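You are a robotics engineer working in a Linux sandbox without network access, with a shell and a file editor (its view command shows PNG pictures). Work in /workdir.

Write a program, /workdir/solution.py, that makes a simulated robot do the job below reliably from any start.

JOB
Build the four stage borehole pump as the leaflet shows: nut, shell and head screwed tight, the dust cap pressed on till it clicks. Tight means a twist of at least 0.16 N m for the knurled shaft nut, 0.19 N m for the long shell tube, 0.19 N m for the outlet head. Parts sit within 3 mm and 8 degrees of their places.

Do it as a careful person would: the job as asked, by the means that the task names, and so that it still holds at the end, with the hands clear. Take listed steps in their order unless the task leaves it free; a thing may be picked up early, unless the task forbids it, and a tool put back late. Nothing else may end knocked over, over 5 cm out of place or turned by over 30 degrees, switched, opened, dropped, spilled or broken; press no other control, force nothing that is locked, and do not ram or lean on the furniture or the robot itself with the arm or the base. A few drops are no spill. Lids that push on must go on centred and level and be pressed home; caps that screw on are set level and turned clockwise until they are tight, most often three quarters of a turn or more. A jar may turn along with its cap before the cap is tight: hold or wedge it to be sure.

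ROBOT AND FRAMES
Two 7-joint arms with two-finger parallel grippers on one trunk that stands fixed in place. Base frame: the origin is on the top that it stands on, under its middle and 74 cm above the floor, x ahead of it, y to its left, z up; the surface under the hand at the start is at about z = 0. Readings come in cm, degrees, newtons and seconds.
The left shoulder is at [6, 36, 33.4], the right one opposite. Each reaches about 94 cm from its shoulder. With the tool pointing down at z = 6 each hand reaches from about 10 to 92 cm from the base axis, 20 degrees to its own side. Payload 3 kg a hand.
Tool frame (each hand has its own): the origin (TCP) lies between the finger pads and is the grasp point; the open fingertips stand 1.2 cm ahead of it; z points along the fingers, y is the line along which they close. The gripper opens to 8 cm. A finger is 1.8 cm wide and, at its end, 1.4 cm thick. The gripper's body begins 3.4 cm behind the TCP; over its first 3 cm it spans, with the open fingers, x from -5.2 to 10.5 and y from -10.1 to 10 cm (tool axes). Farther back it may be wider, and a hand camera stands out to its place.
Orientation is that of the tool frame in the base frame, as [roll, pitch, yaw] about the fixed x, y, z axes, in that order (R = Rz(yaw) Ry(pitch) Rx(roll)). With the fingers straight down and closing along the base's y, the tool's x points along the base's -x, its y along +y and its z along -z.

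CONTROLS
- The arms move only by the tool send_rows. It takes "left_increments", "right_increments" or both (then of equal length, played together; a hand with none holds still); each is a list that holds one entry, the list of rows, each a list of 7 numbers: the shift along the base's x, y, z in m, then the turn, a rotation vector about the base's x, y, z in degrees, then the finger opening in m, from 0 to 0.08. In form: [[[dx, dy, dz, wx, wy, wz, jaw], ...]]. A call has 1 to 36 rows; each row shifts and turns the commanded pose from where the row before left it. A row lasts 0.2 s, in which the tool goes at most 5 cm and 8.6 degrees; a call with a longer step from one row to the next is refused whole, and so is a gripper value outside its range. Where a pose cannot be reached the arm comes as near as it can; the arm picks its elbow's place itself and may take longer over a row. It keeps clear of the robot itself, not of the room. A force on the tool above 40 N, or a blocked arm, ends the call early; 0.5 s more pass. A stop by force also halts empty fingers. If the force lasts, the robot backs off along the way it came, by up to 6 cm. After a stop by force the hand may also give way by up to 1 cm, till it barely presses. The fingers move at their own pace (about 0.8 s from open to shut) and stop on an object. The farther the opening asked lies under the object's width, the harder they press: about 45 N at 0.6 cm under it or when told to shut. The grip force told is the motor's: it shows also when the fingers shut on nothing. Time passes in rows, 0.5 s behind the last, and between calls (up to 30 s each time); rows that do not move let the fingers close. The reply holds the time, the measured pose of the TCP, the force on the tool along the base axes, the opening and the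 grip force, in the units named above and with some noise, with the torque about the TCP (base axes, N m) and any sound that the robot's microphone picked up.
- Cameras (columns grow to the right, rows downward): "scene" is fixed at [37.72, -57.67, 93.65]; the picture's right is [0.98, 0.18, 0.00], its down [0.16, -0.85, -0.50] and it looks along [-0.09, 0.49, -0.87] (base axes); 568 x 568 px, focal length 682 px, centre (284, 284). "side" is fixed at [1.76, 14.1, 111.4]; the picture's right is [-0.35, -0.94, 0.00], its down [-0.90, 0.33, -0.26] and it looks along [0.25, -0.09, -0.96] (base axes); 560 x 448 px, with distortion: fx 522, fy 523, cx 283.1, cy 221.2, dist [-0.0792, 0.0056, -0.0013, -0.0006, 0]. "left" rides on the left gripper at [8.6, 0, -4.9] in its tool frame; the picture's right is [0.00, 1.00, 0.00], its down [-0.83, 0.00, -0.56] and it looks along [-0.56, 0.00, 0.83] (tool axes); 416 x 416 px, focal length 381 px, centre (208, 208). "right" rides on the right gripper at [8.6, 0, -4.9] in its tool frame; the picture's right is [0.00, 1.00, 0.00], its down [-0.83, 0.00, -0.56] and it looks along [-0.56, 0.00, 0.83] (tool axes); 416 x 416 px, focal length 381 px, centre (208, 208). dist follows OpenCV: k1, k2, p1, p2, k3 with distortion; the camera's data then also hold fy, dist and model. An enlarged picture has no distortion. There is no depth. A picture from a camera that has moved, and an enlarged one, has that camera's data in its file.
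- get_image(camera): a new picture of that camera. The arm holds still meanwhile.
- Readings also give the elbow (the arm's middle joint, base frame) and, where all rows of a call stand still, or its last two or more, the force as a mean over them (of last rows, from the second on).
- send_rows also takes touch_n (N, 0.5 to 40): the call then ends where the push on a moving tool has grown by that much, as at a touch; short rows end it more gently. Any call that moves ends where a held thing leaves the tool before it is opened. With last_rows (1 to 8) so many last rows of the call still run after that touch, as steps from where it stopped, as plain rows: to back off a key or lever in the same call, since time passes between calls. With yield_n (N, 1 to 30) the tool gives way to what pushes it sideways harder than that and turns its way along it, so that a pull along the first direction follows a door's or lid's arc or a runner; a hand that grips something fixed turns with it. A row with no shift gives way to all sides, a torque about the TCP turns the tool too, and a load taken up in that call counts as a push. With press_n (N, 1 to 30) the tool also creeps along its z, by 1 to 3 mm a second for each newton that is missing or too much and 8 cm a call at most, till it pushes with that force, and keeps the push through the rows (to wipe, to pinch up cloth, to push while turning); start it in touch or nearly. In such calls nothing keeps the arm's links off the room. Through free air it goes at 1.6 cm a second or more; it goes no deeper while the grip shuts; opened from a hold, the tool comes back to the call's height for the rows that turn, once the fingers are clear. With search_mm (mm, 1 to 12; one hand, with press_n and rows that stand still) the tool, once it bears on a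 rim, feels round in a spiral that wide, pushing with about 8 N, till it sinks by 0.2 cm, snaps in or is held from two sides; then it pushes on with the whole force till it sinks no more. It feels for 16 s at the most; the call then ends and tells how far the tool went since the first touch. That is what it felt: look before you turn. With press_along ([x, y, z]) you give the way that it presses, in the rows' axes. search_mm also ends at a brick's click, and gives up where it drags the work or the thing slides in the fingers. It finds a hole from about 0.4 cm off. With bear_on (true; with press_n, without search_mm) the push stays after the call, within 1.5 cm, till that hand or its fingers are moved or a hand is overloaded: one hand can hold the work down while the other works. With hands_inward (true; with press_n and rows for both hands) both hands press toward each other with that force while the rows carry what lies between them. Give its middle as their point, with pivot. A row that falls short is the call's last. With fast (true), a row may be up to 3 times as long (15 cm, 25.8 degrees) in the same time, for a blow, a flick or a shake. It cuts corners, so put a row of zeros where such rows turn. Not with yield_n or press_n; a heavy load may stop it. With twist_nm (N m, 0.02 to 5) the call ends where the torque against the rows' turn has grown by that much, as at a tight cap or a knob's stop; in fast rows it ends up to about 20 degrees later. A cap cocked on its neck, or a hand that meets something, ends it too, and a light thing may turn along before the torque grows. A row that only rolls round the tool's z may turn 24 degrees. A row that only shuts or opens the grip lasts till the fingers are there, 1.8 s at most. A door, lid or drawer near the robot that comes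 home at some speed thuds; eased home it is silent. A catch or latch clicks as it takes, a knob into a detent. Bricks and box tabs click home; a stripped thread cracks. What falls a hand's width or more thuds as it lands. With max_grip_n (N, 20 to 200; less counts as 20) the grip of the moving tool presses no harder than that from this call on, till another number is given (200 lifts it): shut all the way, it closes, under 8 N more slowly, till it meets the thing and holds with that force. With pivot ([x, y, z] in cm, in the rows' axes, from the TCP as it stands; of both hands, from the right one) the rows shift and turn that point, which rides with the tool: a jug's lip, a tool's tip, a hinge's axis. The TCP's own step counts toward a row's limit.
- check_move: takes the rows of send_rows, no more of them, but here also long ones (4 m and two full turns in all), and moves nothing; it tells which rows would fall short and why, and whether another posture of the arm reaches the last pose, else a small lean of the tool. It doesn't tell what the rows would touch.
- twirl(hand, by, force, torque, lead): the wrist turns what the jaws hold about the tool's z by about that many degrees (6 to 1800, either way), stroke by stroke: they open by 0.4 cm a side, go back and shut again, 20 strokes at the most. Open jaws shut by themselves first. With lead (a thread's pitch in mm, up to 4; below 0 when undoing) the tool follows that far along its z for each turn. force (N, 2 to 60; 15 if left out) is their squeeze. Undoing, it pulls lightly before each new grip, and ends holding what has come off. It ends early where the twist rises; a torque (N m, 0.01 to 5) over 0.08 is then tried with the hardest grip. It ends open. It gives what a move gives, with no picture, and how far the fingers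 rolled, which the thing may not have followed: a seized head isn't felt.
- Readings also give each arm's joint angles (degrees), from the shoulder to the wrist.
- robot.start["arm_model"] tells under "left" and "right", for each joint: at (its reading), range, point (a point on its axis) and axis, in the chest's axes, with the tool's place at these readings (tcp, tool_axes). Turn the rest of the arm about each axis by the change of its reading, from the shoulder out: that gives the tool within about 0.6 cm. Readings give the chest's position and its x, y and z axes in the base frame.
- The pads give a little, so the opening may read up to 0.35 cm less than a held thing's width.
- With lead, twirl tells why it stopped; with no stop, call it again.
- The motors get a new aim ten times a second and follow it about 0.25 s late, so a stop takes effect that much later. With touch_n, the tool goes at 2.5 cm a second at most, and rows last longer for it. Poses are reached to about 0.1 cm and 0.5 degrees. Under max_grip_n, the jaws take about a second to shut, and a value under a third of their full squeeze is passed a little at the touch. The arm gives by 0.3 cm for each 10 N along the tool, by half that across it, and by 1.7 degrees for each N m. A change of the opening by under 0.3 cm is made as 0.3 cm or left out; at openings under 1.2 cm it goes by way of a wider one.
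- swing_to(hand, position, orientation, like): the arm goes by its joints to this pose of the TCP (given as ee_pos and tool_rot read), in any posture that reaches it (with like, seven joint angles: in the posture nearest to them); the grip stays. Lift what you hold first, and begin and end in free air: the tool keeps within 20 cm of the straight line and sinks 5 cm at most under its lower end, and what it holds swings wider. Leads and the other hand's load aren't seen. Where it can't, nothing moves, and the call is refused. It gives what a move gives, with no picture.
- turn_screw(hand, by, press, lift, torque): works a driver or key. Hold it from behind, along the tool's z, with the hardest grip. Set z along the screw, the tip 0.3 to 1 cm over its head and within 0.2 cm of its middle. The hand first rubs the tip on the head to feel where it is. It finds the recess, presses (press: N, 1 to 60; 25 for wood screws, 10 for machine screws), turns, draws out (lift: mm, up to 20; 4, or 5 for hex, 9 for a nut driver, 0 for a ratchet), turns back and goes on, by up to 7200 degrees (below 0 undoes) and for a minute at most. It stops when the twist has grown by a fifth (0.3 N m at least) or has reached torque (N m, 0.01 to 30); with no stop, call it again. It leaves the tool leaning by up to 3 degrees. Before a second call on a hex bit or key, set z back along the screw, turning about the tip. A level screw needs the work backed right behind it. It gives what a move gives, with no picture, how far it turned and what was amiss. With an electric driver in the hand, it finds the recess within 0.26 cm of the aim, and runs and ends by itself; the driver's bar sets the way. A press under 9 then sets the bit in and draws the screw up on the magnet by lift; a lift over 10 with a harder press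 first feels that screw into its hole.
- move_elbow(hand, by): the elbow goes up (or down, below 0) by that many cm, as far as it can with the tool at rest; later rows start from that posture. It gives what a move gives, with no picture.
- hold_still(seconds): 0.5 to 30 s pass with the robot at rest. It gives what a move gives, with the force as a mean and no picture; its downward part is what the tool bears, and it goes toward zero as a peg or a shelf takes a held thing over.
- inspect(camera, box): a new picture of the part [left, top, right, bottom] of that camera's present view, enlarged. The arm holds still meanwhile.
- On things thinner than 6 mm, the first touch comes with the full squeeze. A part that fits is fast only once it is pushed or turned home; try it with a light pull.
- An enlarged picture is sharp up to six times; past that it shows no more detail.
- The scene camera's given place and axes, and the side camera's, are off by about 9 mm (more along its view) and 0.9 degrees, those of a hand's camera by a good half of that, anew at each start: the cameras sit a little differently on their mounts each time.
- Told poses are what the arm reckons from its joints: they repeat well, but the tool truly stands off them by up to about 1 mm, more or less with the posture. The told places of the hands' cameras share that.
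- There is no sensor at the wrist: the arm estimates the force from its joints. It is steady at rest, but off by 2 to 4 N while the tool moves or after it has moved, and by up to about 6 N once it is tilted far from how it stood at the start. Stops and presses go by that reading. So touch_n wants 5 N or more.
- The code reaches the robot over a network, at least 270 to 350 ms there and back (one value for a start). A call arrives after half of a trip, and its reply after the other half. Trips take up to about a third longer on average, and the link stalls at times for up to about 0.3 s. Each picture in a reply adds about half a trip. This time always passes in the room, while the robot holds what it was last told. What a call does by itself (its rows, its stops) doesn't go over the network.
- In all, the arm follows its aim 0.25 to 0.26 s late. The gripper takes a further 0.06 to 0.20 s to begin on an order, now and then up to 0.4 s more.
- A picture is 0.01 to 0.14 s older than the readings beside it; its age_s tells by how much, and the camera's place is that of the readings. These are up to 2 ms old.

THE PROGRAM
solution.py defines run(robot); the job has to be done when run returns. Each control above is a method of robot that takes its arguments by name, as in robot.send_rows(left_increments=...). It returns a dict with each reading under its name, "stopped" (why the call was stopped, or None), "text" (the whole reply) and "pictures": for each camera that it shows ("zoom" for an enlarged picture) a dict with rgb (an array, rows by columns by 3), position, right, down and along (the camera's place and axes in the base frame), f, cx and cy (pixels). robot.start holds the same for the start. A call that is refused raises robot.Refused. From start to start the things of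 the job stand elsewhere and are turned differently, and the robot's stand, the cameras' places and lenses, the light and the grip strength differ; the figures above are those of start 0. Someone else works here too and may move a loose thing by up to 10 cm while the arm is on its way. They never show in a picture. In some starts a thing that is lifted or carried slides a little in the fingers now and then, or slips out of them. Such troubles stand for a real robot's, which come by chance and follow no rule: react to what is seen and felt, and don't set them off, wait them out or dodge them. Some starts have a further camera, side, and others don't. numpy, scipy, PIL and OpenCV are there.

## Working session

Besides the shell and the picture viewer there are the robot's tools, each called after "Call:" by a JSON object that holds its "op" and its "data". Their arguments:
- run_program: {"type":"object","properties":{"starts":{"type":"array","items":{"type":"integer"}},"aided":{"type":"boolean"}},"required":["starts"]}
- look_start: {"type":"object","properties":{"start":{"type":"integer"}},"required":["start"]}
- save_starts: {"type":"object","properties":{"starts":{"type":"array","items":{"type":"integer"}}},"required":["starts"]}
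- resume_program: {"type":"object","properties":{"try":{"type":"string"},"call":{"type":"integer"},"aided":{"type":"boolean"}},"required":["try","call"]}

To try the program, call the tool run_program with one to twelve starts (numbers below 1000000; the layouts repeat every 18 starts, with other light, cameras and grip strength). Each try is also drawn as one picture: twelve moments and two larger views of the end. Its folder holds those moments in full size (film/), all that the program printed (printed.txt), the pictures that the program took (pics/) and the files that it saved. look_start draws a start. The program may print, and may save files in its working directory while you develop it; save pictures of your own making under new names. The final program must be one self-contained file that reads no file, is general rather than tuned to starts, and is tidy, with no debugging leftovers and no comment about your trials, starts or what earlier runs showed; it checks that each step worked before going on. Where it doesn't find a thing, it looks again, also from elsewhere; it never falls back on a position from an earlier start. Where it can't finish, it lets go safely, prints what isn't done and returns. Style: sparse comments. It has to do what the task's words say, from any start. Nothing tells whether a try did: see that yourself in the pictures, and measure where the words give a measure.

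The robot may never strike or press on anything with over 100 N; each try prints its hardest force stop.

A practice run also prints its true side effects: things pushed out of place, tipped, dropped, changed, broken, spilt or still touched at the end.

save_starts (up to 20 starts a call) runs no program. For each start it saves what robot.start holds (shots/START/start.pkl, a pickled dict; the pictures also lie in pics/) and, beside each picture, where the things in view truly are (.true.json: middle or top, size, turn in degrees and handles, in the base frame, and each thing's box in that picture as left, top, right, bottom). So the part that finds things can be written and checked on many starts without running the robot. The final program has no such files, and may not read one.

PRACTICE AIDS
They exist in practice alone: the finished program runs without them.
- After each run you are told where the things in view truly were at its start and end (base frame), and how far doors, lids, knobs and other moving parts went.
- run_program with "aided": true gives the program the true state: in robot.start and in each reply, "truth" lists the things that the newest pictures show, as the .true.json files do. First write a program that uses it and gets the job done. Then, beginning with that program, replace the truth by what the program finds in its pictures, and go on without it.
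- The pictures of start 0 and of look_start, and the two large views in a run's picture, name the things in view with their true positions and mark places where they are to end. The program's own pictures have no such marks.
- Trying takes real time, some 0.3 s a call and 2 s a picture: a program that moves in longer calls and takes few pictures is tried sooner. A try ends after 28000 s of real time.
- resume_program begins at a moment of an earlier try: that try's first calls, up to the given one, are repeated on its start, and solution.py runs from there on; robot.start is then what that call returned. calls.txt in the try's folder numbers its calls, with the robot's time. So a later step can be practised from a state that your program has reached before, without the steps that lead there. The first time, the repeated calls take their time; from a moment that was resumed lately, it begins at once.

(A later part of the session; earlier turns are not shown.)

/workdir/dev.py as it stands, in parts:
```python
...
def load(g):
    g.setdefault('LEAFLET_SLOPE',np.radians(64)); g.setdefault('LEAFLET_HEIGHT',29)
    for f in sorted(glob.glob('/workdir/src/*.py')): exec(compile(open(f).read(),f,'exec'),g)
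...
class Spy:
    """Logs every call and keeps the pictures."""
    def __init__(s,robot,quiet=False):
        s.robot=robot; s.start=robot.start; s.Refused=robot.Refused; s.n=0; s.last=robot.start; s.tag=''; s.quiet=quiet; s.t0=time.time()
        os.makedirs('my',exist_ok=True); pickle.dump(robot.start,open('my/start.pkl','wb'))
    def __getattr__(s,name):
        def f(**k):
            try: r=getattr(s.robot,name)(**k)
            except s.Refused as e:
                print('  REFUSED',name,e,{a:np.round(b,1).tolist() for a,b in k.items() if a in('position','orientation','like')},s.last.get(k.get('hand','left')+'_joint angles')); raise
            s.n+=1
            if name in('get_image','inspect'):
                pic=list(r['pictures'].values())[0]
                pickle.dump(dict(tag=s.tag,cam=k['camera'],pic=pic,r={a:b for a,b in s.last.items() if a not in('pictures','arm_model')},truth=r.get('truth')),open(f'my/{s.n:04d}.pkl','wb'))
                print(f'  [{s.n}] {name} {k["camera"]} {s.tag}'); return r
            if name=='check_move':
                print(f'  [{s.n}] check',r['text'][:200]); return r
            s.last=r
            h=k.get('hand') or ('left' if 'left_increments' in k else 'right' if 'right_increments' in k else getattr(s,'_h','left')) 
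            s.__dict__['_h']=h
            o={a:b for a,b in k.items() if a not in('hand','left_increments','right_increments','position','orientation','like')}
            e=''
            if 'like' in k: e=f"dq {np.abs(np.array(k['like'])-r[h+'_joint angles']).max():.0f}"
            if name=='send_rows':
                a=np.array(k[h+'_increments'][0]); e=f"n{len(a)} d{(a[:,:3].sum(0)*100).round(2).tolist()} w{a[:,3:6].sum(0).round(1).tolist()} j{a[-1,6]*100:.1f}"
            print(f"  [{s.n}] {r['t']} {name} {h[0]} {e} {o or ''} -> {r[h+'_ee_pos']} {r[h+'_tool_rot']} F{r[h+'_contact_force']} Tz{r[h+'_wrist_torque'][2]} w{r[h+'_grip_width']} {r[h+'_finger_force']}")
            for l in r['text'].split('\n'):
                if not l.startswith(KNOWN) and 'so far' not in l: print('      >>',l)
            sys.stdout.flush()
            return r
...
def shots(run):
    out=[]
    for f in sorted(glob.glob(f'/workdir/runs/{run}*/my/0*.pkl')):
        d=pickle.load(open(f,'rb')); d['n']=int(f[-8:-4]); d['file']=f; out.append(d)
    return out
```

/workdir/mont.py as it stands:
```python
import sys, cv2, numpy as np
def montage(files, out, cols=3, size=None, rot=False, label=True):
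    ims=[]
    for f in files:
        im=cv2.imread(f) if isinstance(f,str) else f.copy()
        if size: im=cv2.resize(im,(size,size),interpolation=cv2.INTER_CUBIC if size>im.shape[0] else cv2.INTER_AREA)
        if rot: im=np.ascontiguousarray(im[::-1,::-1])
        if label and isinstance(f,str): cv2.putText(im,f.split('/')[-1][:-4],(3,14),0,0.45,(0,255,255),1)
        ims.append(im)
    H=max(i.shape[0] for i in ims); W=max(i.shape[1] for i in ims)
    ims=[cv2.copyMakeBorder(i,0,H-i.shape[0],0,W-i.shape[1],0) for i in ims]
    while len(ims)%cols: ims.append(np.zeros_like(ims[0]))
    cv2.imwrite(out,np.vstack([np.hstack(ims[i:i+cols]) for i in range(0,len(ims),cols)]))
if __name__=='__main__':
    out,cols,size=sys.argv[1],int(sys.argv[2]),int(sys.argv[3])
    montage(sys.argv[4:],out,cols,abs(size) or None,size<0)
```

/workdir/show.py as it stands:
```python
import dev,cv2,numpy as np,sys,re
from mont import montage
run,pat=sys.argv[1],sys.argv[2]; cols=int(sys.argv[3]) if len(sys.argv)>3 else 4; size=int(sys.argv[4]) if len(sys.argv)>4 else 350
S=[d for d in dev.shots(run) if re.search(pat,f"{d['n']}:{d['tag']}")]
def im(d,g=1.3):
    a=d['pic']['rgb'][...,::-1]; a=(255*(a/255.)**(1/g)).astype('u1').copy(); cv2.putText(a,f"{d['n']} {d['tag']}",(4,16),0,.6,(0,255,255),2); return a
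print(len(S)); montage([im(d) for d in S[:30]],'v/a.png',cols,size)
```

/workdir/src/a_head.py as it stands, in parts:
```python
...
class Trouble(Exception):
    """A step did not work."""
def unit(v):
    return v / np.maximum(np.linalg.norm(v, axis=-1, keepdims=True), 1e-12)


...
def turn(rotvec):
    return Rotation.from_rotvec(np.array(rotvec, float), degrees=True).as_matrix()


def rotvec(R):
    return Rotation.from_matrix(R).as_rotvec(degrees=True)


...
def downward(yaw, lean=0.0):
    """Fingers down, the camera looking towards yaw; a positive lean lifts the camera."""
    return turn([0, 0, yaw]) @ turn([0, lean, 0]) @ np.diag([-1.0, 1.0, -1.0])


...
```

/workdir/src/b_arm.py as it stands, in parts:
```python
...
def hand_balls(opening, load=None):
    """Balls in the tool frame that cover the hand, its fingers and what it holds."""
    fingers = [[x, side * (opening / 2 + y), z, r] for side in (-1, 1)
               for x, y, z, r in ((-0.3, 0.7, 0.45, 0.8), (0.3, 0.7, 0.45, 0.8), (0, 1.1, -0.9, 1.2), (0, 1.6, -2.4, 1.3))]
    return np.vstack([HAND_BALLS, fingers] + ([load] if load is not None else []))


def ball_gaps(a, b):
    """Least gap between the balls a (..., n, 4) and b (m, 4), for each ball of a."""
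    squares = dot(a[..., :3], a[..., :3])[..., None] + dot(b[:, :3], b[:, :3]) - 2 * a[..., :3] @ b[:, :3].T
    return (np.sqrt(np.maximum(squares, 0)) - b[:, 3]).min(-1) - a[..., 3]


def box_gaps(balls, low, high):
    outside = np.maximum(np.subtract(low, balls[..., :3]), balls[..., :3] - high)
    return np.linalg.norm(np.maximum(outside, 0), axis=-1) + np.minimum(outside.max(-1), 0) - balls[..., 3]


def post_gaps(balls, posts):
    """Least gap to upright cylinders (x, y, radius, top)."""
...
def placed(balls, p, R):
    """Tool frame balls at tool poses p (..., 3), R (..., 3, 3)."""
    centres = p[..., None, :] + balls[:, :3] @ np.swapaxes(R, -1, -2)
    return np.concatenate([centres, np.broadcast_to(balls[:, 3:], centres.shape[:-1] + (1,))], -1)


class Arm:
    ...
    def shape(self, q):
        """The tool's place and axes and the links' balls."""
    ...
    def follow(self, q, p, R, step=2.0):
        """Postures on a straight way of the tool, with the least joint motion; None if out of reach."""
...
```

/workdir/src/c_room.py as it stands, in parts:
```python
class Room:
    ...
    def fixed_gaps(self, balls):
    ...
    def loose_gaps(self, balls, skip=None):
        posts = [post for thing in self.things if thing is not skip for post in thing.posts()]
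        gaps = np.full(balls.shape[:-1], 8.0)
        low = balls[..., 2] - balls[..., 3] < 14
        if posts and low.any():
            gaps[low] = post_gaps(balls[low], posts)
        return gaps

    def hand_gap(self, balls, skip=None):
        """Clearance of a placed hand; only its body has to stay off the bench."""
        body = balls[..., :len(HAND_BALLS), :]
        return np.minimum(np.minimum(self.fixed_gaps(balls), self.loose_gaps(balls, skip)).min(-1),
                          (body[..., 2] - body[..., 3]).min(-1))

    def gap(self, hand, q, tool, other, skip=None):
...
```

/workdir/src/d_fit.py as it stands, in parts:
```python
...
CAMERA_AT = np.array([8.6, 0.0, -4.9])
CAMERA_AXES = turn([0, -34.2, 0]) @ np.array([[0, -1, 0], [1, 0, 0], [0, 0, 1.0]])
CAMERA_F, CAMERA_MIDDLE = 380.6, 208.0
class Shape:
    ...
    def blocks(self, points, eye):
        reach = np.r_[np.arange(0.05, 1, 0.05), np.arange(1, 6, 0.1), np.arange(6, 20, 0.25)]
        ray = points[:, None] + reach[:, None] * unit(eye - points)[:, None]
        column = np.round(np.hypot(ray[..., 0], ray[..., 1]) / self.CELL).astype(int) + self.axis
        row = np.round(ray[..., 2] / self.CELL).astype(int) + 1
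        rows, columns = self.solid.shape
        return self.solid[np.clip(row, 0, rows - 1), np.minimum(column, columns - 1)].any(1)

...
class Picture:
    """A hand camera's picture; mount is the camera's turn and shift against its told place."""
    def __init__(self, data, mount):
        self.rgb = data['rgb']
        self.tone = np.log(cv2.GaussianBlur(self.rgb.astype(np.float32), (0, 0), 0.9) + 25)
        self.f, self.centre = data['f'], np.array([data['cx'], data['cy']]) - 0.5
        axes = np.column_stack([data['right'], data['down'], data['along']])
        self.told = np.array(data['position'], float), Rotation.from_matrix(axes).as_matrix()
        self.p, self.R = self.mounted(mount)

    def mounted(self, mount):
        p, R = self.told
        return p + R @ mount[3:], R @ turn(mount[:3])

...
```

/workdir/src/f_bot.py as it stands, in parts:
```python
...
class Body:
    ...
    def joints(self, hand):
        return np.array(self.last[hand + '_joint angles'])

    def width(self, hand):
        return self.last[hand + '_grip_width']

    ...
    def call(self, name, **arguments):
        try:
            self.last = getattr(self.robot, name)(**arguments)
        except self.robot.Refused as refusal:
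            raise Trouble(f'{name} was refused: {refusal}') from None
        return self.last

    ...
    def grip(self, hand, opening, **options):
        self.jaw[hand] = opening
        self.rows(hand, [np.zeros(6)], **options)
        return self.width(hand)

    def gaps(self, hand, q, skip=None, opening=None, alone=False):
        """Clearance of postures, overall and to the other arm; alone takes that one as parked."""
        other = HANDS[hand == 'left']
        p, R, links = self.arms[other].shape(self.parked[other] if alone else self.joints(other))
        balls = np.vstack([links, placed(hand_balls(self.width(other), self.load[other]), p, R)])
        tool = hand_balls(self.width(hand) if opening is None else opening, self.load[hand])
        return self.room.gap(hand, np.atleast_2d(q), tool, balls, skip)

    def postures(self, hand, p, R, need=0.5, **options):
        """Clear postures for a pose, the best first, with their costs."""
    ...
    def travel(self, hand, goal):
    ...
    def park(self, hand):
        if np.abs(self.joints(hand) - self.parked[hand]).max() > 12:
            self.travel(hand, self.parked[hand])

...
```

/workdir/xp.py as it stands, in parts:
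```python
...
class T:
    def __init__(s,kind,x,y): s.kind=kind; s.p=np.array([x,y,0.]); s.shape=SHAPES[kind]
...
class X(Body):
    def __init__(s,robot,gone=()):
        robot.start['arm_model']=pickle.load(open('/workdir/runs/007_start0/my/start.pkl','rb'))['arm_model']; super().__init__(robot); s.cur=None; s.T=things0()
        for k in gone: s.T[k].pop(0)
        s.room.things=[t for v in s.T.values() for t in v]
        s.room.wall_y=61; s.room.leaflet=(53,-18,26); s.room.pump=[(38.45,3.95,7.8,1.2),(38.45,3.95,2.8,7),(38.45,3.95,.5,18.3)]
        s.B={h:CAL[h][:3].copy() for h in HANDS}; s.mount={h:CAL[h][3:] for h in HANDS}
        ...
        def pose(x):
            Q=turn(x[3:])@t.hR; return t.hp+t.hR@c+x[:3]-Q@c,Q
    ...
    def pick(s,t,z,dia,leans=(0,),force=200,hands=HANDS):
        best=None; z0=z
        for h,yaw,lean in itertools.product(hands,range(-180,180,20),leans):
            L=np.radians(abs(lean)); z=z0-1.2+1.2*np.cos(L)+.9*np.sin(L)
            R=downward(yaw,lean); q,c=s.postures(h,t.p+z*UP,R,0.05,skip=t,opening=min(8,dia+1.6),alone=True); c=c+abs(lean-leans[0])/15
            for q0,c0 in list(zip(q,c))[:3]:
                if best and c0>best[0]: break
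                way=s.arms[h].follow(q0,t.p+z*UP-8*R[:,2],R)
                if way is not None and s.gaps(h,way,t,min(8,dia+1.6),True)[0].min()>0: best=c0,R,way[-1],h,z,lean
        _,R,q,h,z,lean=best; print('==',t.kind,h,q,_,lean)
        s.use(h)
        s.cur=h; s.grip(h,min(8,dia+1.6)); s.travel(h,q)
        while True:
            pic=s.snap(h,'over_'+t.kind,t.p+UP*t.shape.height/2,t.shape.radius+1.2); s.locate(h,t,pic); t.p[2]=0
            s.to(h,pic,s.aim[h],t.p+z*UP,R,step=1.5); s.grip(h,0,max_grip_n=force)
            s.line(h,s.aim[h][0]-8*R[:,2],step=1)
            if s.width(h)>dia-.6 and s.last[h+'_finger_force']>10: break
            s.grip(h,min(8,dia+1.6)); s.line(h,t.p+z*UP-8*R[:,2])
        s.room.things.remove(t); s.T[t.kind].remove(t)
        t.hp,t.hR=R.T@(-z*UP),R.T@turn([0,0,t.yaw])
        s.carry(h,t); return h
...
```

Call:
{"op": "resume_program", "data": {"try": "010_start0", "call": 146, "aided": true}}

```text
start 0: the program did not end by itself; ended at 55104 s after 33418 calls; force stops 0; side effects: none; picture: runs/013_start0/film.png
truly, at the start (base frame, cm): strainer sleeve middle [25.7, 20.9, 1.4], turned -80.0 degrees; stage bowl middle [11.4, -8.1, 0.8], turned 74.0 degrees; stage impeller middle [47.3, -5.7, 0.9], turned 15.0 degrees; diffuser plate middle [19.4, 36.0, 0.5], turned 58.0 degrees; stage bowl middle [27.6, 3.3, 0.8], turned -58.0 degrees; stage impeller middle [37.9, -36.4, 0.9], turned -25.0 degrees; diffuser plate middle [36.2, 25.2, 0.5], turned 114.0 degrees; stage bowl middle [35.1, 14.2, 0.8], turned 64.0 degrees; stage impeller middle [27.2, -25.3, 0.9], turned 167.0 degrees; diffuser plate middle [3.7, -21.6, 0.5], turned -147.0 degrees; stage bowl middle [11.3, 6.8, 0.8], turned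 -146.0 degrees; stage impeller middle [35.0, -4.5, 0.9], turned -165.0 degrees; diffuser plate middle [41.3, -17.5, 0.5], turned -23.0 degrees; top bearing middle [14.0, 19.0, 0.7], turned 58.0 degrees; check valve middle [32.7, -17.5, 2.1], turned -96.0 degrees; knurled shaft nut middle [40.8, -8.4, 0.6], turned -108.0 degrees
truly, at the end (base frame, cm): strainer sleeve middle [38.5, 4.0, 4.4], turned -91.0 degrees; stage bowl middle [11.4, -8.1, 0.8], turned 74.0 degrees; stage impeller middle [38.5, 4.0, 10.4], turned 31.0 degrees; diffuser plate middle [19.4, 36.0, 0.5], turned 58.0 degrees; stage bowl middle [38.5, 4.0, 7.6], turned -34.0 degrees; stage impeller middle [37.9, -36.4, 0.9], turned -25.0 degrees; diffuser plate middle [38.6, 4.1, 10.9], turned 74.0 degrees; stage bowl middle [38.5, 4.0, 9.8], turned 24.0 degrees; stage impeller middle [38.5, 4.0, 12.6], turned -90.0 degrees; diffuser plate middle [3.7, -21.6, 0.5], turned -147.0 degrees; stage bowl middle [38.6, 4.1, 12.0], turned 71.0 degrees; diffuser plate middle [38.5, 4.0, 8.7], turned 56.0 degrees; top bearing middle [14.0, 19.0, 0.7], turned 58.0 degrees; check valve middle [32.7, -17.5, 2.1], turned -96.0 degrees; knurled shaft nut middle [40.8, -8.4, 0.6], turned -108.0 degrees; long shell tube middle [34.2, 36.4, 2.7], turned -160.0 degrees
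row 6 (row 6: the arm would meet the robot's body; short by 1.3 cm and 0.0 degrees)
  [33404] 55081.0 send_rows r n1 d[0.0, 0.0, 0.0] w[0.0, 0.0, 0.0] j0.0 {'max_grip_n': 200} -> [19.81, 35.53, 3.05] [179.9, 19.9, -40.3] F[-4.4, 1.0, 1.7] Tz0.0 w0.0 34.8
  [33405] 55083.5 send_rows r n8 d[2.1, -1.76, 7.52] w[0.0, 0.0, 0.0] j0.0  -> [21.8, 33.75, 10.54] [179.9, 19.9, -40.4] F[-4.1, -0.3, 0.3] Tz-0.03 w0.0 34.8
  [33406] 55085.3 send_rows r n1 d[0.0, 0.0, 0.0] w[0.0, 0.0, 0.0] j6.5  -> [21.8, 33.76, 10.51] [179.9, 19.9, -40.4] F[-3.9, -0.3, 0.2] Tz-0.03 w6.5 0.1
  [33407] 55086.4 send_rows r n1 d[-0.43, 0.41, -1.35] w[0.0, 0.0, 0.0] j6.5  -> [21.47, 34.17, 9.17] [179.9, 19.9, -40.4] F[-3.7, -0.7, 0.5] Tz0.05 w6.5 0.1
  [33408] 55087.8 hold_still r  {'seconds': 0.5} -> [21.45, 34.17, 9.21] [179.9, 19.9, -40.4] F[-3.5, -0.6, 0.6] Tz0.07 w6.5 0.0
  [33409] inspect right over_diffuser
  located diffuser (np.float64(0.6815836172698783), array([19.36, 35.91,  0.04, -0.  ]))
  [33410] 55090.7 send_rows r n6 d[-1.99, 1.77, -7.52] w[0.2, -0.0, -0.2] j6.5  -> [19.83, 35.58, 3.14] [179.9, 19.9, -40.3] F[-4.3, -0.2, 1.7] Tz0.26 w6.5 0.1
      >> right hand out of reach, approached as far as the arm can: row 6 (row 6: the arm would meet the robot's body; short by 1.3 cm and 0.0 degrees)
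  [33411] 55092.3 send_rows r n1 d[0.0, 0.0, 0.0] w[0.0, 0.0, 0.0] j0.0 {'max_grip_n': 200} -> [19.85, 35.57, 3.15] [179.9, 19.9, -40.3] F[-4.2, -0.3, 1.7] Tz0.23 w0.0 34.5
  [33412] 55094.8 send_rows r n8 d[2.1, -1.76, 7.52] w[0.0, 0.0, 0.0] j0.0  -> [21.95, 33.78, 10.72] [179.9, 19.9, -40.3] F[-4.6, -0.1, 2.5] Tz0.27 w0.0 34.3
  [33413] 55096.8 send_rows r n1 d[0.0, 0.0, 0.0] w[0.0, 0.0, 0.0] j6.5  -> [21.94, 33.8, 10.69] [179.9, 19.9, -40.3] F[-4.6, 0.0, 2.4] Tz0.29 w6.54 0.1
  [33414] 55097.9 send_rows r n1 d[-0.47, 0.33, -1.48] w[0.0, 0.0, 0.0] j6.5  -> [21.4, 34.12, 9.26] [179.9, 19.9, -40.4] F[-3.2, -0.6, 2.7] Tz0.21 w6.54 0.1
  [33415] 55099.2 hold_still r  {'seconds': 0.5} -> [21.39, 34.1, 9.26] [179.9, 19.9, -40.3] F[-3.3, -0.5, 2.7] Tz0.21 w6.54 0.1
  [33416] inspect right over_diffuser
  located diffuser (np.float64(0.6636323519500391), array([19.36, 35.91,  0.04,  1.52]))
  [33417] 55102.2 send_rows r n6 d[-2.01, 1.77, -7.51] w[0.1, 0.0, 0.3] j6.5  -> [19.78, 35.58, 3.09] [179.9, 19.9, -40.3] F[-4.1, 0.1, 1.3] Tz0.2 w6.54 0.1
      >> right hand out of reach, approached as far as the arm can: row 6 (row 6: the arm would meet the robot's body; short by 1.3 cm and 0.0 degrees)
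```

```bash
cd /workdir; head -c 9000 runs/013_start0/printed.txt | cut -c1-220 | head -40; du -sh runs/013_start0; df -h . | tail -1; mkdir -p keep; ls runs/013_start0/my | head -8; ls runs/013_start0/my | wc -l; ls runs/013_start0/pics | wc -l
```

```text
== impeller left [ 72.19  35.09  -1.37 104.58   1.22  40.35 -89.86] 0.26902043457641245 0
  [1] 251.4 send_rows l n1 d[0.0, 0.0, 0.0] w[0.0, 0.0, 0.0] j3.2  -> [45.97, 35.99, 41.45] [-179.9, 0.2, 160.1] F[-1.9, 1.1, 0.3] Tz0.06 w3.19 0.1
  [2] 255.1 swing_to l dq 0  -> [28.89, -18.58, 12.87] [-179.8, 0.0, 19.9] F[-2.2, 2.6, 1.1] Tz0.05 w3.19 0.0
  [3] 256.9 send_rows l n3 d[-1.74, -6.78, -3.0] w[0.0, 0.0, -0.0] j3.2  -> [27.2, -25.31, 9.89] [-179.7, 0.0, 20.0] F[-1.2, 1.8, 1.1] Tz0.08 w3.19 0.1
  [4] 258.3 hold_still l  {'seconds': 0.5} -> [27.21, -25.28, 9.91] [-179.8, 0.1, 20.0] F[-1.2, 1.8, 0.9] Tz0.08 w3.19 0.0
  [5] inspect left over_impeller
  located impeller (np.float64(0.7247462801223882), array([ 27.26, -25.24,   0.17,  16.99]))
  [6] 261.8 send_rows l n6 d[0.06, 0.07, -8.01] w[0.0, 0.0, 0.0] j3.2  -> [27.27, -25.28, 1.85] [-179.8, 0.1, 20.1] F[-0.3, 0.9, 2.0] Tz0.02 w3.19 0.1
  [7] 263.3 send_rows l n1 d[0.0, 0.0, 0.0] w[0.0, 0.0, 0.0] j0.0 {'max_grip_n': 200} -> [27.26, -25.28, 1.87] [-179.8, 0.1, 20.0] F[-0.4, 0.8, 2.3] Tz0.03 w1.46 45.6
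  [8] 265.9 send_rows l n8 d[0.0, 0.0, 8.0] w[0.0, 0.0, 0.0] j0.0  -> [27.25, -25.18, 9.87] [-179.8, 0.1, 20.1] F[-2.0, 1.6, -0.3] Tz-0.16 w1.46 45.1
lean -0.0 [ 0.  0. -1.]
  [9] 267.9 send_rows l n3 d[1.73, 6.8, 3.03] w[0.1, 0.2, 0.0] j0.0  -> [28.94, -18.41, 12.89] [-179.9, 0.1, 20.0] F[-2.0, 0.7, 0.6] Tz0.13 w1.46 44.7
  [10] 270.9 swing_to l dq 2  -> [38.45, 3.97, 29.73] [179.8, -0.2, 122.9] F[-1.5, 0.8, -1.9] Tz-0.1 w1.46 44.9
  [11] 272.4 send_rows l n3 d[0.0, -0.0, -8.0] w[0.0, 0.0, -0.0] j0.0  -> [38.48, 3.99, 21.62] [179.9, 0.0, 122.9] F[-1.1, 1.5, -0.9] Tz0.1 w1.46 44.9
  [12] 273.7 hold_still l  {'seconds': 0.5} -> [38.48, 3.99, 21.66] [179.9, 0.0, 122.9] F[-1.1, 1.3, -0.8] Tz0.09 w1.46 45.2
  [13] get_image left held_impeller
  in hand [-0.24 -0.02  0.01  0.1  -0.37  1.5 ] 0.56 -> [0.  0.  1.9]
  base (array([38.46,  3.97, -0.01]), np.float64(0.3863359853211829))
  [14] 275.6 send_rows l n1 d[0.02, 0.03, -1.05] w[0.0, 0.0, 0.0] j0.0  -> [38.49, 3.95, 20.64] [179.9, 0.0, 122.9] F[-2.3, 2.4, -0.2] Tz0.33 w1.46 44.8
  [15] 278.6 send_rows l n6 d[0.0, 0.0, -5.2] w[0.0, 0.0, 0.0] j0.0 {'touch_n': 8} -> [38.49, 4.03, 15.4] [179.9, 0.0, 122.9] F[-1.6, 2.0, -0.4] Tz0.08 w1.46 44.8
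  [16] 279.9 send_rows l n1 d[0.0, 0.0, 0.0] w[0.0, 0.0, 0.0] j2.6  -> [38.49, 4.03, 15.41] [179.9, 0.0, 122.9] F[-1.6, 1.8, -0.2] Tz0.07 w2.57 0.1
  [17] 281.5 send_rows l n3 d[0.0, 0.0, 7.55] w[0.0, 0.0, 0.0] j2.6  -> [38.43, 4.05, 23.0] [179.9, 0.0, 122.9] F[-0.8, -0.1, -1.3] Tz-0.2 w2.57 0.2
  [18] 282.9 hold_still l  {'seconds': 0.5} -> [38.45, 4.03, 22.97] [179.9, 0.0, 122.9] F[-0.7, 0.2, -1.0] Tz-0.19 w2.57 0.0
  [19] inspect left after_impeller
    TRUE strainer sleeve [38.5, 4.0, 4.4] -91.0 0
    TRUE stage impeller [38.5, 4.0, 10.4] 31.0 0
    TRUE stage bowl [38.5, 4.0, 7.6] -34.0 0
    TRUE diffuser plate [38.6, 4.1, 10.9] 74.0 0
    TRUE stage bowl [38.5, 4.0, 9.8] 24.0 0
    TRUE stage impeller [38.5, 4.0, 12.6] -90.0 0
    TRUE stage bowl [38.6, 4.1, 12.0] 71.0 0
    TRUE diffuser plate [38.5, 4.0, 8.7] 56.0 0
== diffuser right [ 43.69  52.35  36.95  92.16 -15.74  36.6  -60.94] 2.523889472226812 -20
  [20] 286.5 swing_to l dq 0  -> [45.84, 35.98, 41.69] [180.0, 0.2, 160.2] F[-2.1, 1.2, 0.2] Tz0.02 w2.57 0.0
  [21] 287.8 send_rows r n1 d[0.0, 0.0, 0.0] w[0.0, 0.0, 0.0] j6.5  -> [35.97, -61.01, 41.42] [179.9, 0.0, 140.0] F[0.5, -0.3, 0.4] Tz0.19 w6.5 0.0
  [22] 291.5 swing_to r dq 4  -> [43.47, 0.07, 24.01] [179.9, 0.1, -136.1] F[1.6, -0.5, -1.2] Tz0.24 w6.5 0.1
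  [23] 294.4 swing_to r dq 1  -> [26.0, 20.89, 17.17] [-179.9, 19.8, -39.8] F[1.7, -2.5, -0.7] Tz0.07 w6.5 0.0
  [24] 296.4 send_rows r n6 d[-4.45, 13.27, -8.0] w[-0.0, 0.0, -0.0] j6.5  -> [21.49, 34.14, 9.25] [-180.0, 19.8, -40.0] F[0.8, -0.7, -0.8] Tz0.19 w6.5 0.1
  [25] 297.8 hold_still r  {'seconds': 0.5} -> [21.53, 34.1, 9.24] [-179.9, 19.9, -40.0] F[0.8, -0.9, -1.0] Tz0.19 w6.5 0.0
  [26] inspect right over_diffuser
3.6G	runs/013_start0
/dev/vda        252G  5.2G   76G   7% /
0005.pkl
0013.pkl
0019.pkl
0026.pkl
0033.pkl
0040.pkl
0047.pkl
0054.pkl
4775
9548
```

```bash
cd /workdir; cd runs/013_start0; ls my | tail -n +6 | grep -v start | sed 's#^#my/#' | xargs rm; rm -rf pics; head -c 20000 printed.txt > p; mv p printed.txt; cd /workdir
python3 - <<'E'
s=open('dev.py').read()
s=s.replace("def __init__(s,robot,quiet=False):","def __init__(s,robot,quiet=False,calls=400,seconds=900):\n        s.calls=calls; s.seconds=seconds; s.tries=0; import signal; signal.signal(signal.SIGALRM,lambda *a:sys.exit('HARNESS: real time is up')); signal.alarm(seconds+120)")
s=s.replace("        def f(**k):\n","        def f(**k):\n            s.tries+=1\n            if s.tries>s.calls or time.time()-s.t0>s.seconds: sys.exit('HARNESS: budget used up')\n")
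open('dev.py','w').write(s)
s=open('xp.py').read()
s=s.replace("        while True:\n","        for attempt in range(3):\n            if attempt==2: sys.exit('no grasp')\n")
open('xp.py','w').write(s)
E
cat > /tmp/t.py <<'E'
import dev; dev.load(globals()); exec(open('xp.py').read())
st=pickle.load(open('runs/013_start0/my/start.pkl','rb'))
class R: start=st
b=X(R(),['sleeve'])
d=dev.shots('013')[3]; b.last=d['r']; h='right'; arm=b.arms[h]
way=arm.follow(b.joints(h),np.array([19.45,35.9,1.8]),b.pose(h)[1],1.)
pl,Rl,ol=b.arms['left'].shape(b.joints('left'))
for q in way[-4:]:
    p,Rr,l=arm.shape(q); held=placed(hand_balls(6.5),p,Rr)
    print(p,q,b.gaps(h,q,b.T['diffuser'][2]),'\n links',b.room.fixed_gaps(l)[7:].round(1),'\n',ball_gaps(l,ol)[7:].round(1),'\n held',b.room.fixed_gaps(held).round(1),'\n',ball_gaps(held,ol).round(1))
E
python3 - < /tmp/t.py | tail -16; python3 show.py 013 '.' 4 380
```

```text
 [15.6 15.1 13.8 13.2 12.2 11.5 10.8 10.1  9.8  9.   9.1  8.3  8.8  8.  13.9  7.7  7.2 19.2 17.5 15.  16.4 16.8 15.8 15.4 13.3 13.7 12.3 11.3]
[19.98 35.45  3.66] [ 47.66  59.59  34.57  87.48 -18.66  33.55 -59.38] (array([1.16]), array([3.17])) 
 links [18.5 22.1 24.9 22.1 19.  23.8 22.9 22.  19.7 16.4 18.8 19.4 14.8  7.4 11.4 10.4 13.5  9.8  6.8] 
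 [45.6 43.3 41.5 35.9 30.1 35.4 32.2 29.3 23.4 19.  13.7  8.7  4.9  3.2  9.6  8.6  9.4  8.7  7.4] 
 held [11.7 13.3  9.6 11.3  7.8  9.4  6.2  7.9  4.9  6.6  4.1  5.8  3.8  5.5 13.   6.6  4.  14.  13.4 11.9  8.2  8.6  8.6  9.2  3.4  3.9  3.5  3.8] 
 [15.9 15.2 14.1 13.3 12.5 11.6 11.1 10.2 10.1  9.1  9.4  8.4  9.1  8.1 13.8  7.6  7.5 19.4 17.7 15.1 16.9 17.3 16.2 15.8 13.8 14.3 12.8 11.8]
[19.72 35.67  2.73] [ 48.42  60.86  34.12  86.44 -18.89  33.15 -59.3 ] (array([0.94]), array([3.05])) 
 links [18.3 21.8 24.6 21.8 18.6 23.1 22.5 21.3 19.  15.9 18.4 19.2 13.9  6.6 10.8  9.7 12.7  9.1  6.4] 
 [45.4 43.  41.1 35.3 29.5 34.9 31.6 28.8 22.9 18.6 13.3  8.4  4.9  3.1  9.5  8.5  9.1  8.4  7.3] 
 held [11.3 12.8  9.2 10.9  7.3  9.2  5.7  7.6  4.3  6.3  3.5  5.5  3.1  5.1 12.8  6.2  3.8 13.6 12.9 11.4  8.   8.4  8.4  9.   3.1  3.6  3.2  3.4] 
 [16.2 15.3 14.4 13.5 12.8 11.8 11.5 10.4 10.5  9.3  9.8  8.6  9.5  8.3 13.8  7.6  7.9 19.6 17.9 15.2 17.4 17.8 16.7 16.2 14.4 14.9 13.4 12.3]
[19.45 35.9   1.8 ] [ 49.19  62.16  33.68  85.35 -19.09  32.78 -59.25] (array([0.8]), array([2.99])) 
 links [18.  21.5 24.3 21.4 18.2 22.4 22.1 20.6 18.3 15.3 18.  19.1 13.1  5.8 10.2  9.1 11.9  8.5  6.1] 
 [45.1 42.6 40.6 34.8 28.9 34.4 31.1 28.3 22.3 18.1 12.9  8.1  4.9  3.   9.5  8.5  8.8  8.1  7.2] 
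 held [11.1 12.3  8.9 10.4  6.9  8.6  5.2  7.1  3.8  6.   2.9  5.1  2.5  4.8 12.5  5.9  3.1 13.3 12.5 10.9  7.8  8.2  8.2  8.8  2.8  3.3  2.9  3.1] 
 [16.5 15.5 14.7 13.7 13.2 12.  11.9 10.6 10.9  9.6 10.2  8.9 10.   8.6 13.8  7.6  8.3 19.8 18.1 15.4 18.  18.4 17.2 16.6 15.1 15.5 14.  12.9]
5
```

```bash
cd /workdir; cat > solution.py <<'E'
import sys; sys.path.insert(0,'/workdir')
import dev; dev.load(globals()); exec(open('/workdir/xp.py').read())
def run(robot):
    robot=dev.Spy(robot,calls=330,seconds=600); b=X(robot); out=[]; rng=np.random.default_rng(0)
    b.park('left'); b.park('right'); b.grip('left',6.5); b.grip('right',6.5)
    for h,P,targets in (('right',(30,20,12),[(6,36),(2,30),(6,44),(0,10)]),('right',(24,0,14),[(0,0),(0,-8),(0,8),(6,36),(3,-30)]),('left',(30,-18,12),[(6,-36),(2,-30),(6,-44),(0,-10)]),('left',(24,2,14),[(0,0),(0,8),(0,-8),(6,-36),(3,30)])):
        b.use(h); b.go(h,P,downward(60 if h=='right' else -60)); p,R=b.pose(h); q=b.joints(h); n=0
        for _ in range(400):
            T=np.array([*targets[rng.integers(len(targets))],rng.choice([1.5,1.5,8])]); yaw=rng.uniform(-130,130)+(60 if h=='right' else -60); lean=rng.choice([0,0,-20,20,40])
            w=rotvec(downward(yaw,lean)@R.T); way=b.arms[h].follow(q,p,turn(w)@R)
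            if way is None: continue
            r=robot.check_move(**{h+'_increments':[[[0,0,0,*w.tolist(),.065],[*((T-p)/100).tolist(),0,0,0,.065]]]})
            out.append(dict(h=h,q=way[-1],p=p,T=T,R=turn(w)@R,text=r['text'],last={k:v for k,v in b.last.items() if k!='pictures'})); n+=1
            if n>=55: break
    pickle.dump(out,open('checks.pkl','wb'))
E
```

```text
(no output)
```

Call:
{"op": "run_program", "data": {"starts": [0], "aided": true}}

```text
start 0: the program ran to its end; ended at 121 s after 234 calls; force stops 0; side effects: none; picture: runs/014_start0/film.png
truly, at the start (base frame, cm): strainer sleeve middle [25.7, 20.9, 1.4], turned -80.0 degrees; stage bowl middle [11.4, -8.1, 0.8], turned 74.0 degrees; stage impeller middle [47.3, -5.7, 0.9], turned 15.0 degrees; diffuser plate middle [19.4, 36.0, 0.5], turned 58.0 degrees; stage bowl middle [27.6, 3.3, 0.8], turned -58.0 degrees; stage impeller middle [37.9, -36.4, 0.9], turned -25.0 degrees; diffuser plate middle [36.2, 25.2, 0.5], turned 114.0 degrees; stage bowl middle [35.1, 14.2, 0.8], turned 64.0 degrees; stage impeller middle [27.2, -25.3, 0.9], turned 167.0 degrees; diffuser plate middle [3.7, -21.6, 0.5], turned -147.0 degrees; stage bowl middle [11.3, 6.8, 0.8], turned -146.0 degrees; stage impeller middle [35.0, -4.5, 0.9], turned -165.0 degrees; diffuser plate middle [41.3, -17.5, 0.5], turned -23.0 degrees; top bearing middle [14.0, 19.0, 0.7], turned 58.0 degrees; check valve middle [32.7, -17.5, 2.1], turned -96.0 degrees; knurled shaft nut middle [40.8, -8.4, 0.6], turned -108.0 degrees
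truly, at the end (base frame, cm): strainer sleeve middle [25.7, 20.9, 1.4], turned -80.0 degrees; stage bowl middle [11.4, -8.1, 0.8], turned 74.0 degrees; stage impeller middle [47.3, -5.7, 0.9], turned 15.0 degrees; diffuser plate middle [19.4, 36.0, 0.5], turned 58.0 degrees; stage bowl middle [27.6, 3.3, 0.8], turned -58.0 degrees; stage impeller middle [37.9, -36.4, 0.9], turned -25.0 degrees; diffuser plate middle [36.2, 25.2, 0.5], turned 114.0 degrees; stage bowl middle [35.1, 14.2, 0.8], turned 64.0 degrees; stage impeller middle [27.2, -25.3, 0.9], turned 167.0 degrees; diffuser plate middle [3.7, -21.6, 0.5], turned -147.0 degrees; stage bowl middle [11.3, 6.8, 0.8], turned -146.0 degrees; stage impeller middle [35.0, -4.5, 0.9], turned -165.0 degrees; diffuser plate middle [41.3, -17.5, 0.5], turned -23.0 degrees; top bearing middle [14.0, 19.0, 0.7], turned 58.0 degrees; check valve middle [32.7, -17.5, 2.1], turned -96.0 degrees; knurled shaft nut middle [40.8, -8.4, 0.6], turned -108.0 degrees
ld meet the robot's body; short by 18.4 cm and 0.0 degrees; no clear posture reaches the last pose from here)
  [222] check left hand would fall short: row 2 (row 2: the arm would meet the robot's body; short by 6.8 cm and 0.0 degrees; no clear posture reaches the last pose from here)
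  [223] check left hand would fall short: row 2 (row 2: the arm would meet the robot's body; short by 19.3 cm and 0.0 degrees; no clear posture reaches the last pose from here)
  [224] check left hand would fall short: row 2 (row 2: the arm would meet the robot's body; short by 8.0 cm and 0.0 degrees; no clear posture reaches the last pose from here; it does with the tool turned by [28.0,
  [225] check left hand would fall short: row 2 (row 2: the arm would meet the robot's body; short by 6.4 cm and 0.0 degrees; no clear posture reaches the last pose from here; it does with the tool turned by [-22.0
  [226] check left hand would fall short: row 2 (row 2: joint 4 at its end (1 is at the shoulder); short by 24.8 cm and 0.0 degrees; no clear posture reaches the last pose from here)
  [227] check left hand would fall short: row 2 (row 2: the arm would meet the robot's body; short by 12.9 cm and 0.0 degrees; no clear posture reaches the last pose from here)
  [228] check left hand would fall short: row 2 (row 2: the arm would meet the robot's body; short by 21.6 cm and 0.0 degrees; no clear posture reaches the last pose from here)
  [229] check left hand would fall short: row 2 (row 2: the arm would meet the robot's body; short by 16.1 cm and 0.0 degrees; no clear posture reaches the last pose from here)
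  [230] check left hand would fall short: row 2 (row 2: the arm would meet the robot's body; short by 5.8 cm and 0.0 degrees; no clear posture reaches the last pose from here)
  [231] check left hand would fall short: row 2 (row 2: the arm would meet the robot's body; short by 11.9 cm and 0.0 degrees; no clear posture reaches the last pose from here)
  [232] check left hand would fall short: row 2 (row 2: the arm would meet the other arm; short by 23.9 cm and 0.0 degrees; no clear posture reaches the last pose from here)
  [233] check left hand would fall short: row 2 (row 2: joint 4 at its end (1 is at the shoulder); short by 24.1 cm and 0.0 degrees; no clear posture reaches the last pose from here)
  [234] check left hand would fall short: row 2 (row 2: joint 4 at its end (1 is at the shoulder); short by 23.0 cm and 0.0 degrees; no clear posture reaches the last pose from here)
```

```bash
cd /workdir; cat > /tmp/t.py <<'E'
import dev,re; dev.load(globals()); exec(open('xp.py').read())
st=pickle.load(open('runs/014_start0/my/start.pkl','rb'))
class R: start=st
b=X(R()); room=b.room
rows=[]
for c in pickle.load(open('runs/014_start0/checks.pkl','rb')):
    h=c['h']; arm=b.arms[h]; b.last=c['last']; o=HANDS[h=='left']
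    m=re.search(r'row 2: ([^;]*); short by ([\d.]+) cm and ([\d.]+)',c['text'])
    if not m or 'row 1' in c['text']: continue
    why,short=m.group(1),float(m.group(2))
    if 'meet' not in why: continue
    P=c['T']+unit(c['p']-c['T'])*short
    way=arm.follow(c['q'],P,c['R'])
    if way is None: continue
    p,Rr,l=arm.shape(way[-1]); held=placed(hand_balls(6.5),p,Rr); ol=b.arms[o].shape(b.joints(o))[2]
    def G(x): return np.array([post_gaps(x,room.feet[:4]).min(),np.min([box_gaps(x,*k).min() for k in room.blocks[1:]]),post_gaps(x,room.feet[4:]).min(),box_gaps(x,*room.blocks[0]).min(),ball_gaps(x,room.mast).min(),ball_gaps(x,ol).min(),ball_gaps(x,l[:9]).min()])
    g=np.r_[G(held[:18]),G(held[18:]),G(l[16:])]; names=[a+':'+k for a in('hand','fing','link') for k in('feet','fblk','post','pblk','mast','other','own')]
    i=np.argsort(g)[:2]; 
    ball=np.argmin(np.minimum.reduce([room.fixed_gaps(held),ball_gaps(held,ol)]))
    rows.append((why[18:],names[i[0]],round(g[i[0]],1),names[i[1]],round(g[i[1]],1),h,P.round(0).tolist(),ball))
import collections
D=collections.defaultdict(list)
for r in rows: D[r[:2]].append(r)
for k in sorted(D): print(k,len(D[k]),[float(r[2]) for r in sorted(D[k],key=lambda r:r[2])])
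for r in sorted(rows,key=lambda r:-r[2])[:25]: print(*r)
E
python3 - < /tmp/t.py
```

```text
(' the other arm', 'hand:feet') 5 [-0.0, 2.9, 4.2, 4.8, 5.5]
(' the other arm', 'hand:other') 1 [5.8]
(' the other arm', 'link:other') 42 [-1.8, -1.7, -1.5, -0.7, -0.7, -0.6, -0.6, -0.5, -0.4, 0.2, 0.3, 0.3, 0.4, 0.4, 0.5, 0.5, 0.5, 0.6, 0.6, 0.6, 0.7, 0.8, 0.8, 0.8, 0.8, 0.8, 0.9, 1.0, 1.0, 1.0, 1.0, 1.1, 1.1, 1.1, 1.2, 1.3, 1.3, 1.3, 1.4, 1.6, 3.0, 4.4]
(" the robot's body", 'fing:pblk') 23 [-2.6, -2.5, -2.5, -2.4, -2.2, -2.2, -2.1, -2.0, -2.0, -2.0, -1.9, -1.9, -1.7, -1.5, -1.5, -1.4, -1.4, -1.3, -1.2, -1.2, -0.9, -0.3, -0.3]
(" the robot's body", 'hand:fblk') 1 [3.2]
(" the robot's body", 'hand:feet') 13 [0.4, 1.3, 1.5, 3.1, 3.1, 4.0, 4.1, 4.3, 4.4, 4.5, 4.6, 4.7, 4.8]
(" the robot's body", 'hand:mast') 12 [-1.6, -1.4, -1.3, -1.0, -1.0, -0.9, -0.9, -0.8, -0.6, -0.5, -0.5, -0.4]
(" the robot's body", 'hand:other') 3 [0.6, 2.6, 4.4]
(" the robot's body", 'hand:pblk') 21 [-3.0, -2.9, -2.9, -2.8, -2.7, -2.5, -2.5, -2.4, -2.3, -2.2, -2.0, -1.8, -1.7, -1.7, -1.7, -1.6, -1.5, -1.3, -1.1, 0.5, 0.7]
(" the robot's body", 'hand:post') 1 [-0.8]
(" the robot's body", 'link:mast') 23 [-6.1, -6.1, -6.0, -4.6, -3.8, -3.3, -3.0, -2.7, -2.7, -2.6, -2.6, -2.2, -2.2, -2.0, -2.0, -1.9, -1.9, -1.8, -1.7, -0.1, -0.1, -0.1, 0.1]
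(" the robot's body", 'link:other') 25 [-1.0, -0.4, 0.4, 0.9, 1.1, 1.2, 1.6, 1.7, 1.8, 2.0, 2.0, 2.0, 2.0, 2.2, 2.3, 2.3, 2.3, 2.5, 2.5, 2.6, 2.6, 2.6, 2.7, 2.8, 3.9]
 the other arm hand:other 5.8 fing:feet 6.5 left [13.0, -21.0, 10.0] 17
 the other arm hand:feet 5.5 fing:feet 6.9 left [18.0, -23.0, 10.0] 0
 the robot's body hand:feet 4.8 link:other 5.5 left [21.0, -25.0, 8.0] 0
 the other arm hand:feet 4.8 link:other 5.4 left [13.0, -20.0, 7.0] 12
 the robot's body hand:feet 4.7 link:other 5.8 left [21.0, -24.0, 8.0] 0
 the robot's body hand:feet 4.6 link:other 4.7 left [22.0, -27.0, 11.0] 0
 the robot's body hand:feet 4.5 link:other 5.8 left [22.0, -24.0, 9.0] 0
 the robot's body hand:other 4.4 fing:feet 4.4 right [19.0, 31.0, 10.0] 17
 the other arm link:other 4.4 hand:other 8.3 left [29.0, -18.0, 12.0] 14
 the robot's body hand:feet 4.4 link:other 4.5 left [23.0, -23.0, 9.0] 1
 the robot's body hand:feet 4.3 link:other 4.4 left [20.0, -26.0, 10.0] 0
 the other arm hand:feet 4.2 fing:feet 4.4 left [12.0, -23.0, 6.0] 16
 the robot's body hand:feet 4.1 link:other 4.6 right [22.0, 28.0, 9.0] 12
 the robot's body hand:feet 4.0 link:other 4.8 right [22.0, 28.0, 8.0] 12
 the robot's body link:other 3.9 hand:feet 4.0 right [22.0, 23.0, 9.0] 12
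 the robot's body hand:fblk 3.2 hand:feet 4.1 left [17.0, -24.0, 7.0] 0
 the robot's body hand:feet 3.1 hand:fblk 4.1 right [9.0, -22.0, 5.0] 17
 the robot's body hand:feet 3.1 hand:fblk 4.3 left [14.0, -20.0, 7.0] 17
 the other arm link:other 3.0 hand:other 7.1 left [24.0, -16.0, 10.0] 14
 the other arm hand:feet 2.9 hand:other 3.6 left [17.0, -28.0, 6.0] 17
 the robot's body link:other 2.8 hand:other 3.6 left [23.0, -24.0, 11.0] 14
 the robot's body link:other 2.7 hand:feet 3.9 left [23.0, -25.0, 11.0] 0
 the robot's body link:other 2.6 hand:other 4.2 right [22.0, 26.0, 8.0] 15
 the robot's body hand:other 2.6 hand:feet 3.5 right [15.0, 18.0, 11.0] 15
 the robot's body link:other 2.6 hand:feet 3.9 left [15.0, -17.0, 8.0] 1
```

```bash
cd /workdir; python3 - <<'E'
s=open('src/c_room.py').read()
s=s.replace('''        body = balls[..., :len(HAND_BALLS), :]
        return np.minimum(np.minimum(self.fixed_gaps(balls), self.loose_gaps(balls, skip)).min(-1),
                          (body[..., 2] - body[..., 3]).min(-1))
''','''        body = balls[..., :len(HAND_BALLS), :]
        return np.minimum(np.minimum(self.fixed_gaps(balls), self.loose_gaps(balls, skip)).min(-1),
                          np.minimum(body[..., 2] - body[..., 3], post_gaps(body, self.feet[:4]) - 3).min(-1))
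''').replace('"""Clearance of a placed hand; only its body has to stay off the bench."""','"""Clearance of a placed hand; its body has to stay off the bench, and well off the arms\' feet."""')
open('src/c_room.py','w').write(s)
open('src/h_eyes.py','w').write('''# ---------------------------------------------------------------- looking

SURVEY = [('left', 44, 42), ('left', 14, 42), ('left', 10, 14), ('left', 42, 14),
          ('right', 44, -42), ('right', 14, -42), ('right', 10, -14), ('right', 42, -14)]


def view_pose(target, bearing, elevation, distance):
    """The tool pose whose camera looks at the target."""
    R = downward(bearing, elevation - 55.8)
    return target - R @ (CAMERA_AT + distance * CAMERA_AXES[:, 2]), R


class Eyes(Body):
    def __init__(self, robot):
        super().__init__(robot)
        self.mount = {hand: np.zeros(6) for hand in HANDS}

    def snap(self, hand, around=None, half=None):
        """A picture from a hand's camera, enlarged round a point if one is given."""
        self.call('hold_still', seconds=0.5)
        p, R = self.pose(hand)
        if around is None:
            reply = self.robot.get_image(camera=hand)
        else:
            seen = (around - p - R @ CAMERA_AT) @ R @ CAMERA_AXES
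            size = np.clip(CAMERA_F * half / seen[2], 36, CAMERA_MIDDLE)
            u, v = np.clip(CAMERA_MIDDLE + CAMERA_F * seen[:2] / seen[2], size, 2 * CAMERA_MIDDLE - size)
            reply = self.robot.inspect(camera=hand, box=[int(c) for c in (u - size, v - size, u + size, v + size)])
        picture = Picture(next(iter(reply['pictures'].values())), self.mount[hand])
        picture.hand, picture.width, picture.drift = hand, self.width(hand), p - picture.tool[0]
        return picture

    def vantage(self, hand, target, distance, elevations, bearings=range(0, 360, 30)):
        """Goes to the handiest pose from which the camera has a free view of the target."""
        arm, other = self.arms[hand], HANDS[hand == 'left']
        blockers = np.vstack([self.arms[other].shape(self.parked[other])[2], self.room.mast])
        best = None
        for (rank, elevation), bearing in itertools.product(enumerate(elevations), bearings):
            p, R = view_pose(target, bearing, elevation, distance)
            if best and 0.5 * rank > best[0] or self.room.hand_gap(placed(hand_balls(8), p, R)) < 1.5:
                continue
            q, cost = self.postures(hand, p, R, 1.0, alone=True)
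            if len(q):
                ray = np.linspace(np.r_[p + R @ CAMERA_AT, 0], np.r_[target, 0], 12)[2:]
                free = min(ball_gaps(ray, np.vstack([blockers, arm.shape(q[0])[2][:21]])).min(), 6)
                cost = cost[0] + 0.5 * rank + 0.3 * (6 - free) + np.abs(q[0] - self.joints(hand)).max() / 100
                if best is None or cost < best[0]:
                    best = cost, q[0]
        if best is None:
            raise Trouble(f'the {hand} camera has no view of {np.round(target)}')
        self.use(hand)
        self.travel(hand, best[1])


''')
s=open('src/d_fit.py').read()
s=s.replace('''        self.p, self.R = self.mounted(mount)
''','''        self.p, self.R = self.mounted(mount)
        R = self.told[1] @ CAMERA_AXES.T
        self.tool = self.told[0] - R @ CAMERA_AT, R
''')
open('src/d_fit.py','w').write(s)
E
cat > solution.py <<'E'
import sys; sys.path.insert(0,'/workdir')
import dev; dev.load(globals())
def run(robot):
    robot=dev.Spy(robot,calls=80,seconds=300); b=Eyes(robot)
    for h,x,y in SURVEY:
        robot.tag=f'survey_{x}_{y}'
        b.vantage(h,np.array([x,y,0.]),46,(85,72,60)); b.snap(h)
E
cat > fake.py <<'E'
# kinematic stand-in for planning tests
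class Fake:
    class Refused(Exception): pass
    def __init__(s,start,verbose=False):
        s.start=start; s.state={k:v for k,v in start.items() if k not in('pictures','truth')}; s.arms={h:Arm(start,h) for h in HANDS}; s.n=0; s.verbose=verbose; s.tag=''
        for h in HANDS: s.set(h,np.array(start[h+'_joint angles']))
    def set(s,h,q):
        p,R,_=s.arms[h].shape(q); s.state=dict(s.state,**{h+'_joint angles':q,h+'_ee_pos':p,h+'_tool_rot':Rotation.from_matrix(R).as_euler('xyz',degrees=True)}); s.n+=1
        if s.verbose: print('   ',h,p.round(0),q.round(0))
        return s.state
    def swing_to(s,hand,position,orientation,like): return s.set(hand,np.array(like))
    def hold_still(s,seconds): return s.state
    def send_rows(s,**k):
        h='left' if 'left_increments' in k else 'right'; rows=np.array(k[h+'_increments'][0]); q=np.array(s.state[h+'_joint angles']); p,R,_=s.arms[h].shape(q)
        way=s.arms[h].follow(q,p+100*rows[:,:3].sum(0),turn(rows[:,3:6].sum(0))@R); assert way is not None
        s.state[h+'_grip_width']=rows[-1,6]*100
        return s.set(h,way[-1])
E
cat > /tmp/t.py <<'E'
import dev,pickle,time; dev.load(globals()); exec(open('fake.py').read())
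np.set_printoptions(precision=2,suppress=True,linewidth=170)
b=Eyes(Fake(pickle.load(open('shots/3/start.pkl','rb')),True))
for h,x,y in SURVEY:
    t=time.time(); b.vantage(h,np.array([x,y,0.]),46,(85,72,60)); p,R=b.pose(h); print(h,x,y,p+R@CAMERA_AT,R@CAMERA_AXES[:,2],round(time.time()-t,1))
E
python3 - < /tmp/t.py
```

```text
    left [62. 26. 46.] [ 7.  2.  4. 97. -0. 81. 10.]
    right [ 63. -28.  39.] [  5.   2.   3. 106.  -0.  71.   8.]
    right [ 36. -61.  42.] [-40. -30.   0. 136.   0.  74.   0.]Traceback (most recent call last):
  File "<stdin>", line 5, in <module>
  File "/workdir/src/h_eyes.py", line 52, in vantage
    self.travel(hand, best[1])
    ~~~~~~~~~~~^^^^^^^^^^^^^^^
  File "/workdir/src/f_bot.py", line 199, in travel
    raise Trouble(f'no clear way for the {hand} arm')
Trouble: no clear way for the left arm
```

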